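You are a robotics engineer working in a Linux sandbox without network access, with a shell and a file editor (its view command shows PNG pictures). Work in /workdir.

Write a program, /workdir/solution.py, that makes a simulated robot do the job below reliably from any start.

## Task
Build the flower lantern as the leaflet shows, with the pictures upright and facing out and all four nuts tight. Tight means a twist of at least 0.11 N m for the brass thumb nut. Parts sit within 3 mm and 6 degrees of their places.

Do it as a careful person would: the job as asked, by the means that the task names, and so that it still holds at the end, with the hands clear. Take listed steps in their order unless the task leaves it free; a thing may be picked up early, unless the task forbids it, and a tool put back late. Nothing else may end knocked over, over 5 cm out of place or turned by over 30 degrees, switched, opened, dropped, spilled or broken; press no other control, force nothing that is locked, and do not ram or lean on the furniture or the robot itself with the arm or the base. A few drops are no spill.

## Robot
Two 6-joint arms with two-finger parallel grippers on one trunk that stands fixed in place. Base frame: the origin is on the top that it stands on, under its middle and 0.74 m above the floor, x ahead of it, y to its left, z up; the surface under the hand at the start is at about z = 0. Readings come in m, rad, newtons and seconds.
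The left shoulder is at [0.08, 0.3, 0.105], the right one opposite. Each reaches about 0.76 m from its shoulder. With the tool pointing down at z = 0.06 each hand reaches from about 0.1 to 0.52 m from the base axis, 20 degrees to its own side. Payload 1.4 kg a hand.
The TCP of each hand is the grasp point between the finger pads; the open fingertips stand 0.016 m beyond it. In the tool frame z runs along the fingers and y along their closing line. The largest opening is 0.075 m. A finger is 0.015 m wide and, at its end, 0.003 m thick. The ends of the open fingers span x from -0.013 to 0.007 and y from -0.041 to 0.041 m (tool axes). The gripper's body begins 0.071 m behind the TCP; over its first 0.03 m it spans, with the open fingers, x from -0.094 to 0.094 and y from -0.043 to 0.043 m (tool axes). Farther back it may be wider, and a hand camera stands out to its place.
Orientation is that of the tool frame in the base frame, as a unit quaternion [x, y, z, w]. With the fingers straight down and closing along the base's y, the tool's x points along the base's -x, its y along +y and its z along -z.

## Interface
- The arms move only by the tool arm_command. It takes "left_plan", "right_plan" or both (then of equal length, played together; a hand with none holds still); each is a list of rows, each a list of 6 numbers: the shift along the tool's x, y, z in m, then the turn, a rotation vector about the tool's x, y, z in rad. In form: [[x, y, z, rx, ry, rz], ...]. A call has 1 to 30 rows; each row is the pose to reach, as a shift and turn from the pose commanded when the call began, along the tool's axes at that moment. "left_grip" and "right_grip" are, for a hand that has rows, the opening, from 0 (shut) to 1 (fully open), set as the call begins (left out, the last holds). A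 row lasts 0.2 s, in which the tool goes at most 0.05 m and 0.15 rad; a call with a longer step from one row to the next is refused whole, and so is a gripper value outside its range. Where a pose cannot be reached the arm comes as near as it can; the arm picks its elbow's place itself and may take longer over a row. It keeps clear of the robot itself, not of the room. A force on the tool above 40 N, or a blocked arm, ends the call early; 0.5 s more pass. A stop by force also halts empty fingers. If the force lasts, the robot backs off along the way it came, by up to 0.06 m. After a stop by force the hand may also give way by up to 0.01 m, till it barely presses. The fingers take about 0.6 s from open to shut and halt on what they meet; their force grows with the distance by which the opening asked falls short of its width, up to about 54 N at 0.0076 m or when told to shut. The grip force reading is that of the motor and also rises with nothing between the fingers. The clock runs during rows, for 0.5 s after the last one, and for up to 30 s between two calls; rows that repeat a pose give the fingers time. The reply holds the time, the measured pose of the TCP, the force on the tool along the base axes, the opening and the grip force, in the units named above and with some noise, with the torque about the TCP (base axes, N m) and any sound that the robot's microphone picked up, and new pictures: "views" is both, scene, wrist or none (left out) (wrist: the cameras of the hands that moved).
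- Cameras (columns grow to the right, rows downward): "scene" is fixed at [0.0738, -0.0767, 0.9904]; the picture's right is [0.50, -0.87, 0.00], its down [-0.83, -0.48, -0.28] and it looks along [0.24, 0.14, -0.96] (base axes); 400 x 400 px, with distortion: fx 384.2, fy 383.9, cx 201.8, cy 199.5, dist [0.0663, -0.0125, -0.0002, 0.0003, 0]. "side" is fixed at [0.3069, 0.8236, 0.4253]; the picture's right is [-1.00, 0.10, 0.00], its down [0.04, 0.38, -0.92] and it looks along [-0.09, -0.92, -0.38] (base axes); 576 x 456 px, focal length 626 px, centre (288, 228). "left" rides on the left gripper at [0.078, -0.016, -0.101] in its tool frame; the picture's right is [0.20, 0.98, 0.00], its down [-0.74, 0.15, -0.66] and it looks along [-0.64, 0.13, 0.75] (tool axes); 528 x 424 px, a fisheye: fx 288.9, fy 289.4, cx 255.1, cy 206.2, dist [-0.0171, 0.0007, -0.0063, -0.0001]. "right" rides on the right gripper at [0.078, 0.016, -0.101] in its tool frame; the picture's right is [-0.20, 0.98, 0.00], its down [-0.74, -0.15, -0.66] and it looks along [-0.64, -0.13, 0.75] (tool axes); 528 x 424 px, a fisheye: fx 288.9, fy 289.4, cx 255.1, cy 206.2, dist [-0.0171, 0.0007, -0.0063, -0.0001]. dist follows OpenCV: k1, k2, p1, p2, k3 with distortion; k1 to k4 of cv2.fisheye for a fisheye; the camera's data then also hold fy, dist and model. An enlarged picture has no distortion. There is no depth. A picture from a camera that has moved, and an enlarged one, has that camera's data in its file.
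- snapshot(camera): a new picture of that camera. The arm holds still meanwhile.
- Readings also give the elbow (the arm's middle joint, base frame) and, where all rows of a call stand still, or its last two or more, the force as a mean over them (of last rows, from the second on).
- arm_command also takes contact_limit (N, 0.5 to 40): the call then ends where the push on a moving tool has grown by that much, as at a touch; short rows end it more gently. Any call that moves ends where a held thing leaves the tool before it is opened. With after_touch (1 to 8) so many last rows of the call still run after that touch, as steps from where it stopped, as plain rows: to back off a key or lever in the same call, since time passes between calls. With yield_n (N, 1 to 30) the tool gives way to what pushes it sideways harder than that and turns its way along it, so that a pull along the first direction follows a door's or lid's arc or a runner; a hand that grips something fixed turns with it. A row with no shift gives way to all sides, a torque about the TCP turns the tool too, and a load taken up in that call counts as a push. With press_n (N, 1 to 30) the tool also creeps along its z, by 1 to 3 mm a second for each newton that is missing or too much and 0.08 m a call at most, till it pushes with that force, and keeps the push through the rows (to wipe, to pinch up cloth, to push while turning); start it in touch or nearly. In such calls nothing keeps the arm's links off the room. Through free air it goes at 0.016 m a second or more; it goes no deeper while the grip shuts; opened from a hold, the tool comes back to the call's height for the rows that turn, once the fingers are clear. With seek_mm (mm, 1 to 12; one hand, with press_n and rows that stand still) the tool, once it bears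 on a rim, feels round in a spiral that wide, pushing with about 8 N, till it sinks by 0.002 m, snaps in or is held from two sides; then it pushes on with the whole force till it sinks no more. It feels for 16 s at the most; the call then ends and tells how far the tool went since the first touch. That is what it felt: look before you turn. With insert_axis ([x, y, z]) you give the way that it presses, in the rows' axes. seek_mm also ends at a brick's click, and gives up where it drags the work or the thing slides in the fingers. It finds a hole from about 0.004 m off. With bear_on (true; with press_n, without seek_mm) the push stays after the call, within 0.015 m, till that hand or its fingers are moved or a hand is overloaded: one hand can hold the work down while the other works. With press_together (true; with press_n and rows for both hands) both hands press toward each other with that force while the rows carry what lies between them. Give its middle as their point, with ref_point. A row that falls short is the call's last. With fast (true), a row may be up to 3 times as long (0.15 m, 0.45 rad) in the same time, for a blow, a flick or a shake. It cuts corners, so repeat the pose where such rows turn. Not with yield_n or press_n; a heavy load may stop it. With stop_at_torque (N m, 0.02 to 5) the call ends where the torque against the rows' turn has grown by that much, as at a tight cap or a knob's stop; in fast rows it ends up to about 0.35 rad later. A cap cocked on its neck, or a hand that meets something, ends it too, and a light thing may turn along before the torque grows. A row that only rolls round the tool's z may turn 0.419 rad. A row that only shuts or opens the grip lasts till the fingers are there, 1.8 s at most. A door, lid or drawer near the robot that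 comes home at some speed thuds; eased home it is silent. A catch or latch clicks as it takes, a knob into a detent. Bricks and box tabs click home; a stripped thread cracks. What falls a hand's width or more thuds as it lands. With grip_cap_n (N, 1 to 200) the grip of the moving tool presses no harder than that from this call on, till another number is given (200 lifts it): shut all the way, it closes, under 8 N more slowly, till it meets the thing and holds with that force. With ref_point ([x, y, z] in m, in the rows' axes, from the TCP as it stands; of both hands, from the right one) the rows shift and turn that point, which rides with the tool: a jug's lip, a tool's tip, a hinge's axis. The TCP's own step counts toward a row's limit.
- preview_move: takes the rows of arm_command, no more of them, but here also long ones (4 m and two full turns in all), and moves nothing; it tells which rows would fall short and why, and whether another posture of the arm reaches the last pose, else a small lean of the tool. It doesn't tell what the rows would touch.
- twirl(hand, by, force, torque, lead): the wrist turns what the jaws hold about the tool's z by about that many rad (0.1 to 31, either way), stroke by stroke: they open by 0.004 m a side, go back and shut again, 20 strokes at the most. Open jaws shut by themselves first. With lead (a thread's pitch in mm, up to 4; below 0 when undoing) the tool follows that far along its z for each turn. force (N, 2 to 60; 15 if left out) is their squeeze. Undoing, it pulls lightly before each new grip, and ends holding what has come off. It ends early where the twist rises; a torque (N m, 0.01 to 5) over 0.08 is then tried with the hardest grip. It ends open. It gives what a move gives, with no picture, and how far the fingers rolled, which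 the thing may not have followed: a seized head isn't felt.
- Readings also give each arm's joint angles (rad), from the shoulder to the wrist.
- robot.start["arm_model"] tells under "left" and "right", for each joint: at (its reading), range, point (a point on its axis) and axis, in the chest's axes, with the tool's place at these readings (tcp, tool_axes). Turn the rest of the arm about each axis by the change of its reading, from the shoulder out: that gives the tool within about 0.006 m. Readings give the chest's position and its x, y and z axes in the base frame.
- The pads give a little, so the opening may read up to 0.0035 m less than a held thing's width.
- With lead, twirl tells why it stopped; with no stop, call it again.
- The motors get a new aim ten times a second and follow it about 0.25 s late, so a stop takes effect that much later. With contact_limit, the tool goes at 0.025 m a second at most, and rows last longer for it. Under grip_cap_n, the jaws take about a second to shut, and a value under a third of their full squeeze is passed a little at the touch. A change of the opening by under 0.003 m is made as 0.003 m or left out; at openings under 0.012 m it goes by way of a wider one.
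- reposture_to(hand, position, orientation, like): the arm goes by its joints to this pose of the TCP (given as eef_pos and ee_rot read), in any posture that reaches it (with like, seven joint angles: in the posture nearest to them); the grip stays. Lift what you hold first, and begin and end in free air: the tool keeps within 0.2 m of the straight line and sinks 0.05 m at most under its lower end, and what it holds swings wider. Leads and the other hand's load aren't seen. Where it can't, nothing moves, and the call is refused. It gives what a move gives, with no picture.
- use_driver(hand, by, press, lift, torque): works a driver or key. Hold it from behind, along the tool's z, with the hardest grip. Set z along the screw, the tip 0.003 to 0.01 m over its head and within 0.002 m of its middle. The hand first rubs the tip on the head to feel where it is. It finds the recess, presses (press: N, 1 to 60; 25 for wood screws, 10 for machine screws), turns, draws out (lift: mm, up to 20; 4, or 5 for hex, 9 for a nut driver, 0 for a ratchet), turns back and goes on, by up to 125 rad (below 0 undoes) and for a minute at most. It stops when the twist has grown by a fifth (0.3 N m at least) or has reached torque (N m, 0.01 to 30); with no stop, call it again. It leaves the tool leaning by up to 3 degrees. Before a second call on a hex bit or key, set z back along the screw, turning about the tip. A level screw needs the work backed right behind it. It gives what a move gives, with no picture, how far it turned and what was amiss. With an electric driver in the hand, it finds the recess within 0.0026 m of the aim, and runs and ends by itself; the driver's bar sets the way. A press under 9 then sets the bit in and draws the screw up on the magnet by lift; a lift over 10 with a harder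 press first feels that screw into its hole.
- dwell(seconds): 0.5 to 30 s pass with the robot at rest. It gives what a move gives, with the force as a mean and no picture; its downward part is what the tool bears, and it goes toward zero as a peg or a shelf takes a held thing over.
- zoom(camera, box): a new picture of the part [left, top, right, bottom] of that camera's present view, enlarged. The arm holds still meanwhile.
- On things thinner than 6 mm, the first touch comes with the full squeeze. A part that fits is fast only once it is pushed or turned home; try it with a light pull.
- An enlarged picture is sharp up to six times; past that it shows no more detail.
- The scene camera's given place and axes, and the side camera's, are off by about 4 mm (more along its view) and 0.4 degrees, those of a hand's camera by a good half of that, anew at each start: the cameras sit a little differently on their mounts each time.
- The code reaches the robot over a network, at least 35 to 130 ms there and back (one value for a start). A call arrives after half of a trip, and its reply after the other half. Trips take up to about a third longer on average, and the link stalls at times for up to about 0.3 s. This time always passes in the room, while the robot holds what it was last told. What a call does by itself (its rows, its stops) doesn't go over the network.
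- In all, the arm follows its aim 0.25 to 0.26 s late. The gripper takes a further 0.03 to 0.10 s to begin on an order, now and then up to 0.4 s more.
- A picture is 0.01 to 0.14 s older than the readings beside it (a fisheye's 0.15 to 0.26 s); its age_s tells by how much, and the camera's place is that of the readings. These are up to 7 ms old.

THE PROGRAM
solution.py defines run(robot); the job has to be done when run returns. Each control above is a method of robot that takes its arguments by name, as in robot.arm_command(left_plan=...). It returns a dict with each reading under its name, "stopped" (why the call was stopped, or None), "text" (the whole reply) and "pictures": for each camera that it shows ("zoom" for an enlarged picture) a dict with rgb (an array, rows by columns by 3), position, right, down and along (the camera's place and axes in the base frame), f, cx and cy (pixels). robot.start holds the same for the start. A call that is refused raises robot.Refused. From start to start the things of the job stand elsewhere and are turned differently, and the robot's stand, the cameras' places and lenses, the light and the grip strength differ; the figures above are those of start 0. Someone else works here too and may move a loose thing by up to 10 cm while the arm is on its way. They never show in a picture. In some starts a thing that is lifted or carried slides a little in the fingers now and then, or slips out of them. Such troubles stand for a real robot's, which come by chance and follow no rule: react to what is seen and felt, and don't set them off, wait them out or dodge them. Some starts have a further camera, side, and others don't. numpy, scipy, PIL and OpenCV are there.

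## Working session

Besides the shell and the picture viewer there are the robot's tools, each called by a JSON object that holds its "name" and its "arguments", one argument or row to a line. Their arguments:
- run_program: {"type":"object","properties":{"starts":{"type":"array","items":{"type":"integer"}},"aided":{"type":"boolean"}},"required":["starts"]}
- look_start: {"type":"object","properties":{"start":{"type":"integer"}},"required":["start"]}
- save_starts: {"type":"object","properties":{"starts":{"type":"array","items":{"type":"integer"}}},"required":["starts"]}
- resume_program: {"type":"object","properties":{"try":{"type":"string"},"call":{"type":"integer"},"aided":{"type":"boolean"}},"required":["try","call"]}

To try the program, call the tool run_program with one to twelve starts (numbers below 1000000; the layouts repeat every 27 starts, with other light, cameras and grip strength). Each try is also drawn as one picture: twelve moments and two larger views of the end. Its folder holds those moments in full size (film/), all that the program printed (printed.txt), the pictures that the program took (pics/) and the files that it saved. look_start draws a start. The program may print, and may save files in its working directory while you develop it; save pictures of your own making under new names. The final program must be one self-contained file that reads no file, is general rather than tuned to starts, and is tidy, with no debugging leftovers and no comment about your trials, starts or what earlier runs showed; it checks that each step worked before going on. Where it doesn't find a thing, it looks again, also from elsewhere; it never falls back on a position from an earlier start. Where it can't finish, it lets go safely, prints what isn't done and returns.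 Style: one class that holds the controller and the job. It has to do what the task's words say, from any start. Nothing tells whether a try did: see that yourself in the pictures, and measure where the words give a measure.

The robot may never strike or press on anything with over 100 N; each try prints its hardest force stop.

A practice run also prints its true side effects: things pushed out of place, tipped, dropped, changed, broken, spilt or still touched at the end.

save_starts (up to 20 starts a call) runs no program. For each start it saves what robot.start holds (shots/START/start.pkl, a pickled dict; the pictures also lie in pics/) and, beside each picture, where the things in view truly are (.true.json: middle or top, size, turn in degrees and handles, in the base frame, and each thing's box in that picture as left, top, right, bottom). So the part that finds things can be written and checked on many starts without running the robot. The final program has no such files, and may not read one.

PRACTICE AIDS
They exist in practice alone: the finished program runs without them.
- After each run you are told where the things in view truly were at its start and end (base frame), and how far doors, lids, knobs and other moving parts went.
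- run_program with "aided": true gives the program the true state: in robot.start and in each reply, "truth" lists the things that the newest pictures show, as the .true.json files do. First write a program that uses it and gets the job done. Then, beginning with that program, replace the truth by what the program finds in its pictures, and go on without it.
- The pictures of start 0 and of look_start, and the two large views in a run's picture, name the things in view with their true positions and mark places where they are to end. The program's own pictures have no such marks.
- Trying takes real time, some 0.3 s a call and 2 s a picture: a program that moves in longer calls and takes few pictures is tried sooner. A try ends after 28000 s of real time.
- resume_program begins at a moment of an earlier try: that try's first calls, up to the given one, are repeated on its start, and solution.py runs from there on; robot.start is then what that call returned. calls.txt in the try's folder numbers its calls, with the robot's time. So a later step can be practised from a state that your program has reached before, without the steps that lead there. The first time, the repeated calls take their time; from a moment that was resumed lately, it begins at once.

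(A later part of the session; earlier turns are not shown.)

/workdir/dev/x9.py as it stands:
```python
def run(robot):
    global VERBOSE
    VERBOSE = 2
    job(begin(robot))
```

```bash
cd /workdir/dev && cat mk.sh && ./mk.sh xh.py x9.py && wc -l p*.py && cat p0_head.py
```

```text
#!/bin/bash
cd /workdir/dev; cat p[0-9]_*.py truth.py dbg.py $@ > ../solution.py
python3 -m py_compile ../solution.py
   429 p0_head.py
   271 p1_arm.py
   247 p2_see.py
   134 p3_look.py
   203 p4_plan.py
   364 p5_job.py
   177 p6_find.py
   118 p7_top.py
    29 pic.py
  1972 total
"""Builds the flower lantern: candle, posts, panels, top frame, nuts, roof.

The arms' readings are degrees off, so each hand camera is located on the grid of the cutting mat, and an
error model of each arm is learnt from that as the job goes on. Parts are located by fitting their edges in
enlarged pictures. All poses are 4 x 4 matrices in the base frame; a part's origin is the middle of its foot.
"""
import collections
import contextlib
import functools
import itertools
import time
from types import SimpleNamespace as Record

import cv2
import numpy as np
from scipy import ndimage
from scipy.sparse.csgraph import dijkstra
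from scipy.spatial import ConvexHull, KDTree
from scipy.spatial.transform import Rotation

MM, DEG = 1e-3, np.pi / 180
X, Y, Z = np.eye(3)
HANDS = {"left": 1.0, "right": -1.0}

# The arm: shoulder, link lengths, joint ranges, and the gripper's offset from its roll axis.
FOOT, SHOULDER = np.array([0.06, 0.3, 0.105]), 0.02
UPPER, FORE, BEND = 0.264, np.hypot(0.245, 0.06), np.arctan2(0.06, 0.245)
WRIST, TOOL = 0.074, np.array([0.044, 0.0, 0.1662])
Q_MIN = np.array([-2.583, -1.5359, 0.48, -1.5359, 0.0349, -2.0595])
Q_MAX = np.array([3.019, 2.0595, 3.0543, 1.5359, 3.1067, 2.0595])
OVERTRAVEL = 2 * DEG
LEVERS = np.array([0.45, 0.45, 0.35, 0.25, 0.2, 0.13])
FULL_OPENING, FINGER_END, ROOM = 0.075, 0.016, 0.012
STICTION, BACKLASH = np.array([4.0, 3.5, 4.0, 5.0, 4.0, 4.0]) * 1e-3, 0.05 * DEG
STIFFNESS, DRAG_TORQUES = np.array([80.0, 80.0, 75.0, 12.0, 7.0, 5.0]), np.array([3.5, 3.0, 3.0, 1.8, 1.3, 0.7])

# The left hand's camera and motors in its tool frame, and how far they stay from the axes of the arm's first links.
HAND_BALLS = (((0.087, -0.018, -0.112, 1), 0.072), ((-0.025, 0, -0.12, 1), 0.137))

# An arm's error model, with the expected size of each term: the pose of its foot, each joint's offset, gain,
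# backlash and passing play, the sag of the three pitch joints, and the pose of its camera on the mount.
FOOT_ERROR, OFFSET, GAIN, LASH, PLAY, SAG, MOUNT = [slice(a, b) for a, b in itertools.pairwise((0, 6, 12, 18, 24, 30, 33, 39))]
ERROR_SIZES = np.repeat([9 * MM, 0.8 * DEG, 1.8 * DEG, 0.007, 0.08 * DEG, 0.06 * DEG, 0.02, 2.5 * MM, 0.3 * DEG],
                        [3, 3, 6, 6, 6, 6, 3, 3, 3])
PARKED = np.array([-1.2, -0.5, 1.6, 1.4, np.pi / 2, 0.0])
Q_USUAL = np.array([0.0, 0.1, 1.5, 1.2, 1.57, 0.0])

# The mat, and the lines of its grid that are printed half a millimetre off the pitch.
MAT_HALF, MAT_TOP, PITCH = np.array([0.14, 0.31]), 0.009, 0.02
LEAFLET_GAP, LEAFLET_LEAN, CLUTTER = 0.015, 30 * DEG, 0.08
ODD_LINES = ([-1, 6], [-14, -13, -1, 1, 3, 8, 13, 14])

# The kit.
BASE, PLATE, POCKET, POCKET_FLOOR, RECESS, RECESS_FLOOR = 0.13, 0.0219, 0.0192, 0.016, 0.0201, 0.0165
SPAN, ROD, THREAD, ROD_TOP = 0.09, 0.00235, 0.118, 0.135
POST, POST_H, GROOVE, CORE, BORE = 0.018, 0.102, 0.0044, 0.01, 0.003
PANEL, PANEL_T, PANEL_H, STAND_H = 0.079, 0.003, 0.095, 0.014
SLOT_PLAY, RACKS = 3 * DEG, {f"panel leaning by {lean} degrees in its stand": lean * DEG for lean in (-3, 3, -4.5, 4.5, -6, 6)}
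FRAME, FRAME_T, WINDOW, HOLE = 0.1201, 0.0079, 0.056, 0.00315
NUT, NUT_H, NUT_FLAT, NUT_CH, NUT_BORE, COLLAR, COLLAR_H = 0.0091, 0.014, 0.00795, 0.013, 0.0028, 0.0055, 0.004
NUT_MIDDLE, NUT_START, THREAD_PITCH = 0.0084, 0.005, 0.0008
CANDLE, CANDLE_H = 0.0191, 0.0412
ROOF, LIP, LIP_H, EAVES, DOME, KNOB, KNOB_FOOT, ROOF_H = 0.066, 0.054, 0.007, 0.0098, 0.031, 0.009, 0.0287, 0.0407


def turn(vector):
    return cv2.Rodrigues(np.array(vector, float))[0]


def pose(position=(0, 0, 0), rotation=None):
    matrix = np.eye(4)
    matrix[:3, 3] = position
    if rotation is not None:
        matrix[:3, :3] = turn(rotation) if np.ndim(rotation) == 1 else rotation
    return matrix


def spin(axis, angles):
    """Turns about the x, y or z axis (0, 1, 2), one for each angle."""
    i, j = (axis + 1) % 3, (axis + 2) % 3
    matrix = np.tile(np.eye(4), (*np.shape(angles), 1, 1))
    matrix[..., i, i] = matrix[..., j, j] = np.cos(angles)
    matrix[..., j, i], matrix[..., i, j] = np.sin(angles), -np.sin(angles)
    return matrix


def leaning(position, heading, lean):
    """The tool with its fingers down, leaning toward a heading; its camera is then behind it."""
    return pose(position) @ spin(2, heading) @ spin(1, np.pi - lean)


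def inverse(a):
    return np.linalg.inv(a)


def place(a, points):
    return np.asarray(points, float) @ a[:3, :3].T + a[:3, 3]


def nudge(a, step):
    """Shifts a pose and turns it about its own origin, both along the base axes."""
    return pose(a[:3, 3] + step[:3], turn(step[3:]) @ a[:3, :3])


def gap(a, b):
    """The step that nudges pose a onto pose b."""
    return np.r_[b[:3, 3] - a[:3, 3], Rotation.from_matrix(b[:3, :3] @ a[:3, :3].T).as_rotvec()]


def line(a, b, shift=0.01, angle=0.1):
    """The poses on the straight way from a to b, a left out, at most a shift and an angle apart."""
    step = gap(a, b)
    count = int(max(np.linalg.norm(step[:3]) / shift, np.linalg.norm(step[3:]) / angle)) + 1
    return np.array([nudge(a, step * (i + 1) / count) for i in range(count)])


def unit(v):
    return v / (np.linalg.norm(v, axis=-1, keepdims=True) + 1e-12)


def wrap(angle, period=2 * np.pi):
    return (angle + period / 2) % period - period / 2


def yaw_of(a):
    return np.arctan2(a[1, 0] - a[0, 1], a[0, 0] + a[1, 1])


def tilt_of(a):
    return np.arccos(np.clip(a[2, 2], -1, 1))


def level(a):
    return pose(a[:3, 3], Z * yaw_of(a))


def spread(shift, angle, axes=None):
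    """The covariance of a pose from standard deviations along and about the given axes."""
    axes = np.kron(np.eye(2), np.eye(3) if axes is None else axes[:3, :3])
    return axes @ np.diag(np.r_[np.ones(3) * shift, np.ones(3) * angle] ** 2) @ axes.T


def flat(shift, angle):
    """The covariance of the pose of something that stands level at a known height."""
    return spread([shift, shift, 0.15 * MM], [0.06 * DEG, 0.06 * DEG, angle])


def carried(cov, arm):
    """The covariance of a pose that rides, at the end of a lever arm, on a pose with the given covariance."""
    lever = np.eye(6)
    lever[:3, 3:] = np.cross(arm, np.eye(3))
    return lever @ cov @ lever.T


def square(side, at=(0, 0), other=None):
    return np.array([[1, 1], [-1, 1], [-1, -1], [1, -1]]) * [side / 2, (other or side) / 2] + at


def circle(radius, at=(0, 0), count=24):
    angles = np.arange(count) * 2 * np.pi / count
    return np.c_[np.cos(angles), np.sin(angles)] * radius + at


def prism(polygon, z0, z1):
    return np.array([[*corner, z] for corner in polygon for z in (z0, z1)])


def solid(corners):
    """The planes of the convex hull of some corners."""
    return np.unique(ConvexHull(corners).equations.round(6), axis=0)


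def dots(corners, spacing=0.005):
    """Points all over the convex hull of some corners."""
    points = []
    for a, b, c in corners[ConvexHull(corners).simplices]:
        a, b, c = min((a, b, c), (b, c, a), (c, a, b), key=lambda t: np.linalg.norm(t[1] - t[2]))
        u, v = [np.linspace(0, 1, int(np.linalg.norm(d) / spacing * 2) + 2) for d in (b - a, c - b)]
        points.append((a + u[:, None, None] * (b - a + v[:, None] * (c - b))).reshape(-1, 3))
    points = np.concatenate(points)
    points = points[np.argsort(-np.linalg.norm(points - corners.mean(0), axis=1))]
    return points[np.unique(np.round(points / spacing), axis=0, return_index=True)[1]]


def body(bodies, **more):
    """A rigid body made of convex solids, each given by its corners."""
    return Record(corners=np.concatenate(bodies), solids=[solid(corners) for corners in bodies],
                  dots=np.concatenate([dots(corners) for corners in bodies]), **more)


def edge(a, b, face_a, face_b, rounding=0.0, spacing=0.004):
    """Samples of an edge between two faces: point, tangent, both normals and the rounding radius."""
    a, b = np.array(a, float), np.array(b, float)
    count = int(np.linalg.norm(b - a) / spacing + 0.37) + 1
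    return [np.r_[a + (b - a) * (i + 0.5) / count, unit(b - a), face_a, face_b, rounding] for i in range(count)]


def rim(polygon, z, face=Z, wall=True, rounding=0.0, spacing=0.004):
    """The edges between a level face and a wall; where one of them is left out, they show with the other."""
    rows = []
    for a, b in zip(polygon, np.roll(polygon, -1, axis=0)):
        side = unit(np.cross([*(b - a), 0], Z))
        rows += edge([*a, z], [*b, z], side if face is None else face, side if wall else face, rounding, spacing)
    return rows


def block(polygon, z0, z1, rounding=0.0, spacing=0.004):
    """All edges of an upright prism."""
    rows = rim(polygon, z1, Z, True, rounding, spacing) + rim(polygon, z0, -Z, True, rounding, spacing)
    for a, b, c in zip(np.roll(polygon, 1, axis=0), polygon, np.roll(polygon, -1, axis=0)):
        sides = unit(np.cross([[*(b - a), 0], [*(c - b), 0]], Z))
        rows += edge([*b, z0], [*b, z1], *sides, rounding, spacing)
    return rows


def barrel(radius, z0, z1, at=(0, 0), spacing=0.004):
    """The two outlines of an upright cylinder: its axis, rounded by its radius."""
    return [row for side in (1, -1) for row in edge([*at, z0], [*at, z1], 0 * Z, side * Z, radius, spacing)]


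def kit_shapes():
    """For each kind of part: its edge samples and the convex solids that it fills."""
    rods = square(SPAN)
    base = block(square(BASE), 0, PLATE, 0.4 * MM, 0.008) + rim(circle(RECESS), PLATE, wall=False, spacing=1)
    for at in rods:
        base += rim(square(POCKET, at), PLATE, wall=False, spacing=0.006)
        base += barrel(ROD, THREAD + MM, ROD_TOP - 2 * MM, at, 0.002) + barrel(ROD, PLATE + 0.01, THREAD, at, 0.012)
        base += rim(circle(ROD - MM, at, 8), ROD_TOP, wall=False)

    post = rim(circle(BORE, count=12), POST_H, wall=False)
    far, near, core = POST / 2, GROOVE / 2, CORE / 2
    for quarter in range(4):
        r = turn(Z * quarter * np.pi / 2)
        u, v = r[:, 0], r[:, 1]
        post += edge(far * (u + v), far * (u + v) + POST_H * Z, u, v, 0.5 * MM, 0.006)
        for side in (v, -v):
            lip, corner = far * u + near * side, far * (u + side)
            post += edge(lip, lip + POST_H * Z, u, u, 0.0, 0.01)
            post += edge(lip, corner, u, -Z, 0.5 * MM, 0.002)
            post += edge(lip + POST_H * Z, corner + POST_H * Z, u, Z, 0.5 * MM, 0.002)
            post += edge(lip + POST_H * Z, core * u + near * side + POST_H * Z, Z, Z, 0.0, 0.003)
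        post += edge(core * u - near * v + POST_H * Z, core * u + near * v + POST_H * Z, Z, Z, 0.0, 0.003)

    frame = block(square(FRAME), 0, FRAME_T, 0.4 * MM, 0.006) + rim(square(WINDOW), FRAME_T, wall=False, spacing=0.006)
    for at in rods:
        frame += rim(circle(HOLE, at, 12), FRAME_T, wall=False)
    arm, width = (FRAME + WINDOW) / 4, (FRAME - WINDOW) / 2
    bars = [square(width, (s * arm, 0), FRAME) for s in (1, -1)] + [square(FRAME, (0, s * arm), width) for s in (1, -1)]

    nut = rim(circle(NUT_FLAT), NUT_H, wall=False) + rim(circle(NUT_BORE, count=16), NUT_H, wall=False)
    nut += rim(circle(NUT - 0.1 * MM), NUT_CH, None) + rim(circle(NUT), COLLAR_H, -Z)
    nut += barrel(NUT + 0.1 * MM, COLLAR_H, NUT_CH, spacing=0.0015)
    nut += rim(circle(NUT_BORE, count=16), 0, -Z, wall=False) + rim(circle(COLLAR), 0, -Z) + rim(circle(COLLAR), 3 * MM, None)
    nut += barrel(COLLAR, 0, 3 * MM, spacing=0.001)

    candle = rim(circle(CANDLE, count=32), CANDLE_H, rounding=1.5 * MM) + rim(circle(CANDLE, count=32), 0, -Z, rounding=MM)
    candle += barrel(CANDLE, 0.003, CANDLE_H - 0.003, spacing=0.003)

    roof = rim(square(ROOF), EAVES, rounding=0.4 * MM) + rim(square(ROOF), LIP_H, -Z, rounding=0.4 * MM)
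    roof += rim(circle(KNOB), ROOF_H, rounding=1.8 * MM) + barrel(KNOB, KNOB_FOOT + MM, ROOF_H - 2 * MM, spacing=0.0015)
    roof += rim(circle(KNOB), KNOB_FOOT, -Z, rounding=0.3 * MM) + rim(circle(DOME, count=32), EAVES, wall=False, spacing=1)

    sheet = square(PANEL, other=PANEL_T)
    panel = block(sheet, 0, PANEL_H, 0.2 * MM)
    for end, (z, face) in itertools.product((1, -1), ((0, -Z), (PANEL_H, Z))):
        panel += edge([end * PANEL / 2, -MM, z], [end * PANEL / 2, MM, z], end * X, face, 0.2 * MM, 0.14 * MM)
    parts = dict(
        base=(base, [prism(square(BASE), 0, PLATE)] + [prism(circle(ROD, at, 6), PLATE, ROD_TOP) for at in rods]),
        post=(post, [prism(square(POST), 0, POST_H)]),
        panel=(panel, [prism(sheet, 0, PANEL_H)]),
        frame=(frame, [prism(bar, 0, FRAME_T) for bar in bars]),
        nut=(nut, [prism(circle(NUT, count=12), COLLAR_H, NUT_H), prism(circle(COLLAR, count=8), 0, COLLAR_H)]),
        candle=(candle, [prism(circle(CANDLE, count=10), 0, CANDLE_H), prism(square(0.008), CANDLE_H, 0.061)]),
        roof=(roof, [np.r_[prism(square(ROOF), LIP_H, EAVES), prism(square(LIP), 0, MM), prism(square(0.02), 0.02, 0.023)],
                     prism(circle(KNOB, count=8), 0.023, ROOF_H)]))
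    stand = square(0.09, other=0.022)
    parts["stand"] = (block(stand, 0, STAND_H), [prism(stand, 0, STAND_H)])
    for name, lean in RACKS.items():
        rows, play = np.array([row for row in panel if row[2] > STAND_H + MM]), np.sign(lean) * SLOT_PLAY
        tilt = spin(0, play) @ pose(Z * STAND_H, X * (lean - play)) @ pose(-Z * STAND_H)
        rows[:, :12] = np.c_[place(tilt, rows[:, :3]), rows[:, 3:12] @ np.kron(np.eye(3), tilt[:3, :3].T)]
        parts[name] = (parts["stand"][0] + list(rows), parts["stand"][1] + [place(tilt, prism(sheet, 0, PANEL_H))])
    parts["peg"] = (barrel(0.002, 0, 0.01), [prism(circle(0.003, count=4), 0, 0.012)])
    rails = [square(0.008, (s * SPAN / 2, 0), 0.14) for s in (1, -1)]
    parts["rails"] = (rim(rails[0], 0.009) + rim(rails[1], 0.009), [prism(rail, 0, 0.0085) for rail in rails])
    return {kind: body(bodies, edges=np.array(rows)) for kind, (rows, bodies) in parts.items()}


@functools.lru_cache(maxsize=None)
def gripper_shape(side, opening_mm):
    """The hand in its tool frame: the fingers' ends, their roots, rail, motors, camera and strut."""
    def slab(x0, x1, y0, y1, z):
        return [[x, y, z] for x in (x0, x1) for y in (y0, y1)]

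    half, eye = opening_mm / 2, -18 * side
    ends = [slab(-5.5, 7, s * half, s * (half + 2.5), 16) + slab(-33, 7, s * half, s * (half + 6.5), -12) for s in (1, -1)]
    roots = [end[4:] + slab(-96, 8, s * (half + 1), s * (half + 24), -50) + slab(-96, 8, s * half, s * (half + 25), -69)
             for s, end in zip((1, -1), ends)]
    rest = [slab(-97, 8, -38, 38, -58) + slab(-97, 8, -43, 43, -72) + slab(-97, 8, -43, 43, -86),
            np.r_[prism(circle(31, (-44, 0), 8), -140, -86), slab(-93, -70, -25, 25, -108)],
            prism(circle(88, (-44, 0), 8), -230, -136),
            slab(70, 104, eye - 15, eye + 15, -112) + slab(86, 90, eye - 15, eye + 15, -129) + slab(84, 94, eye - 15, eye + 15, -95),
            slab(-14, -13, -6, 6, -117) + slab(-14, -13, -6, 6, -127) + slab(75, 76, eye - 5, eye + 5, -108) + slab(75, 76, eye - 5, eye + 5, -118)]
    bodies = [np.array(corners) * MM for corners in ends + roots + rest]
    return Record(corners=np.concatenate(bodies), solids=[solid(corners) for corners in bodies])


SHAPES = kit_shapes()
MAT_SPOTS = np.array([[x, y, 0] for x in np.arange(-0.13, 0.135, 0.02) for y in np.arange(-0.29, 0.295, 0.02)])
TABLE_SPOTS = np.array([[x, y, 0] for x in np.arange(-0.35, 0.155, 0.02) for y in np.arange(-0.47, 0.475, 0.02)])
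MAT_EDGES = np.array(rim(square(2 * MAT_HALF[0], other=2 * MAT_HALF[1]), 0, None, spacing=0.008))
SIDE_SPOTS = np.array([[x, side * y, z] for x in np.arange(-0.35, 0.155, 0.02) for y in np.arange(0.375, 0.66, 0.02)
                       for side in (1, -1) for z in (0.02, 0.05, CLUTTER)])
POLE = dots(np.r_[prism(circle(0.05, (-0.005, 0), 8), 0, 0.05), prism(circle(0.03, (-0.08, 0), 8), 0.35, 0.4)], 0.015)


def resting(kind, tilt):
    """A part's pose when it is tilted about its y axis and rests on the level z = 0, its bulk over the origin."""
    corners = SHAPES[kind].corners
    at = spin(1, tilt) @ pose(-Z * (NUT_MIDDLE if kind == "nut" else corners[:, 2].mean()))
    return pose(-Z * place(at, corners)[:, 2].min()) @ at


def grasp(spot, heading, lean, lowest):
    """The tool's pose that pinches over a spot, with the lowest corner of its fingertips at a given height."""
    tool = leaning([*spot, 0], heading, lean) @ pose([0.001, 0, -0.011])
    return pose(Z * (lowest - place(tool, [[0.007, 0, FINGER_END], [-0.0055, 0, FINGER_END]])[:, 2].min())) @ tool


def centred(in_hand, planned):
    """A thing's pose in the tool frame once the fingers have centred it and squared it up."""
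    pivot = pose(Z * 0.005)
    return pivot @ nudge(np.eye(4), gap(np.eye(4), inverse(pivot) @ in_hand @ planned @ pivot) * [1, 0, 1, 0, 1, 0]) @ inverse(planned @ pivot)


def handling(width, force, symmetry, rise, gates, play, spots, headings, leans, best_lean, tips, rest=0.0, room=ROOM, aside=0.0, spare=0.0):
    """How a kind of part is held and put in place.

    symmetry: how many turns leave it looking the same; rise: how far the fingers must rise to be clear of it;
    gates: the heights over its seat at which it enters something; play: how far off it may be there;
    rest: how high over its seat it comes to rest by itself; room: how much wider the fingers open to take it;
    aside, spare: how far beside and above its way in it waits, clear of what it would hit if it had slid in the fingers.
    """
    options = list(itertools.product(spots, headings, leans, tips))
    return Record(width=width, force=force, turns=spin(2, np.arange(symmetry) * 2 * np.pi / symmetry),
                  rise=rise, gates=gates, play=play, drop=gates[0] + 0.012, rest=rest, gape=width + room, aside=aside, spare=spare,
                  grasps=np.array([grasp(spot, heading * DEG, lean * DEG, tip) for spot, heading, lean, tip in options]),
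                  costs=np.array([abs(lean - best_lean) / 20 + 0.3 * (spots.index(spot) > 0) + 0.3 * tips.index(tip)
                                  for spot, _, lean, tip in options]))


COUNTS = dict(base=1, candle=1, post=4, panel=4, frame=1, nut=4, roof=1)
MIDDLE, BAR = [(0, 0)], (FRAME + WINDOW) / 4
HANDLING = dict(
    candle=handling(2 * CANDLE, 20, 24, 0.05, [PLATE - RECESS_FLOOR], MM, MIDDLE, [0], range(0, 50, 5), 15, [0.022, 0.03]),
    post=handling(POST, 30, 4, 0.052, [ROD_TOP - POCKET_FLOOR, PLATE - POCKET_FLOOR], MM, MIDDLE, [0], range(5, 60, 5), 15, [0.06, 0.072], spare=0.014),
    panel=handling(PANEL_T, 40, 1, 0.04, [POCKET_FLOOR + POST_H - PLATE], 0.6 * MM,
                   MIDDLE + [(0.012, 0), (-0.012, 0)], [0, 180], range(-45, 60, 5), 15, [0.072, 0.06], room=0.027, aside=0.0125, spare=0.014),
    frame=handling((FRAME - WINDOW) / 2, 50, 4, 0.03, [ROD_TOP - POCKET_FLOOR - POST_H], MM,
                   [(0, BAR)], [0, 180], range(0, 45, 5), 5, [-0.004]),
    nut=handling(2 * NUT, 25, 24, 0.03, [ROD_TOP - POCKET_FLOOR - POST_H - FRAME_T], 0.6 * MM,
                  MIDDLE, [0], range(-20, 50, 5), 10, [0.003], NUT_START),
    roof=handling(2 * KNOB, 40, 4, 0.03, [LIP_H], MM, MIDDLE, range(0, 90, 15), range(0, 45, 5), 10, [0.027]))



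def sign(layers, period, rest=np.eye(4), least=0.15):
    """What gives a thing away in one of its resting poses: its materials at some heights, and the turn that repeats it."""
    return Record(layers=layers, period=period, rest=rest, least=least)


# Colours as logarithms of their ratios to the mat's green: red over green, green over blue, and weighted brightness.
TINTS = dict(mat=(0, 0, 0), table=(0.38, -0.19, 0.07), slate=(0.39, -0.2, -0.07), cream=(0.43, 0.0, 0.07),
             beech=(0.58, 0.19, -0.01), walnut=(0.71, 0.07, -0.02), brass=(0.55, 0.6, -0.03),
             red=(1.15, -0.3, 0), blue=(0.45, -0.6, 0))
SIGNS = dict(
    base=[sign({0.02: "walnut"}, 90, least=0.03)],
    post=[sign(dict.fromkeys((0.025, 0.055, 0.085), "beech"), 1), sign({0.01: "beech"}, 180, resting("post", np.pi / 2), 0.25)],
    panel=[sign(dict.fromkeys((0.03, 0.06, 0.09), "cream"), 180)],
    frame=[sign({0.013: "walnut"}, 90, pose(Z * 0.009))],
    candle=[sign({0.012: "cream", 0.032: "cream"}, 1)],
    roof=[sign({0.008: "slate", 0.036: "brass"}, 90)],
    nut=[sign({0.008: "brass"}, 1)])
RAILS = sign({0.005: "beech"}, 180, least=0.002)

# A thing counts as seen where this share of its edges is met; an arm is known after so many views of the grid.
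SEEN, ANCHORS = 0.45, 7

# The lantern is moved for a part that would cost more to fit, and for nuts that are far from both arms' feet.
AWKWARD, EASY_REACH = dict(panel=2.9, nut=4.3), 0.32

# So many steps may be spent on getting one more part in place.
ATTEMPTS = 12

# A nut is tight from 0.11 N m. The twist felt at the wrist also holds the friction of wrist and thread.
# Where the fingers slip before it is surely enough, it has to be firm twice over.
TWIST_SEATED, TWIST_FIRM, TWIST_ENOUGH, TWIST_AIM = 0.075, 0.15, 0.195, 0.235
PRESSES = (9, 9, 11, 7, 13, 9)
STROKE_STEPS = np.array([0.075, 0.075, 0.1, 0.14, 0.14, 0.39])


class Trouble(Exception):
    """A step that did not work out, and the thing, if any, that has to be searched for."""

    def __init__(self, what, lost=None):
        super().__init__(what)
        self.lost = lost


class LanternBuilder:
    """The controller of both arms, and the job."""

    def __init__(self, robot):
        self.robot, self.rng = robot, np.random.default_rng(0)
        self.things = [Record(kind=kind, shape=SHAPES[kind], pose=np.eye(4), state="lost", seat=None, tight=False)
                       for kind, count in COUNTS.items() for _ in range(count)]
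        self.mat, self.base = None, self.things[0]
        self.views, self.unseen, self.ceiling = [], None, np.zeros((0, 3))
        self.working, self.stopped, self.steered = None, False, False
        self.arms = {}
        for name, side in HANDS.items():
            lens = self.make_view(name, robot.start["pictures"][name])
            self.arms[name] = Record(name=name, side=side, lens=lens, q=None, lash=np.zeros(6), bias=np.zeros(6),
                                     error=np.zeros(len(ERROR_SIZES)), cov=np.diag(ERROR_SIZES ** 2),
                                     shunned=[], anchors=0, looks=0, green=None, held=None, in_hand=None, in_eye=None, width=FULL_OPENING)
        self.take_readings(robot.start)
        for arm in self.arms.values():
            arm.command, arm.mount = arm.read, inverse(arm.read) @ arm.lens.read
```

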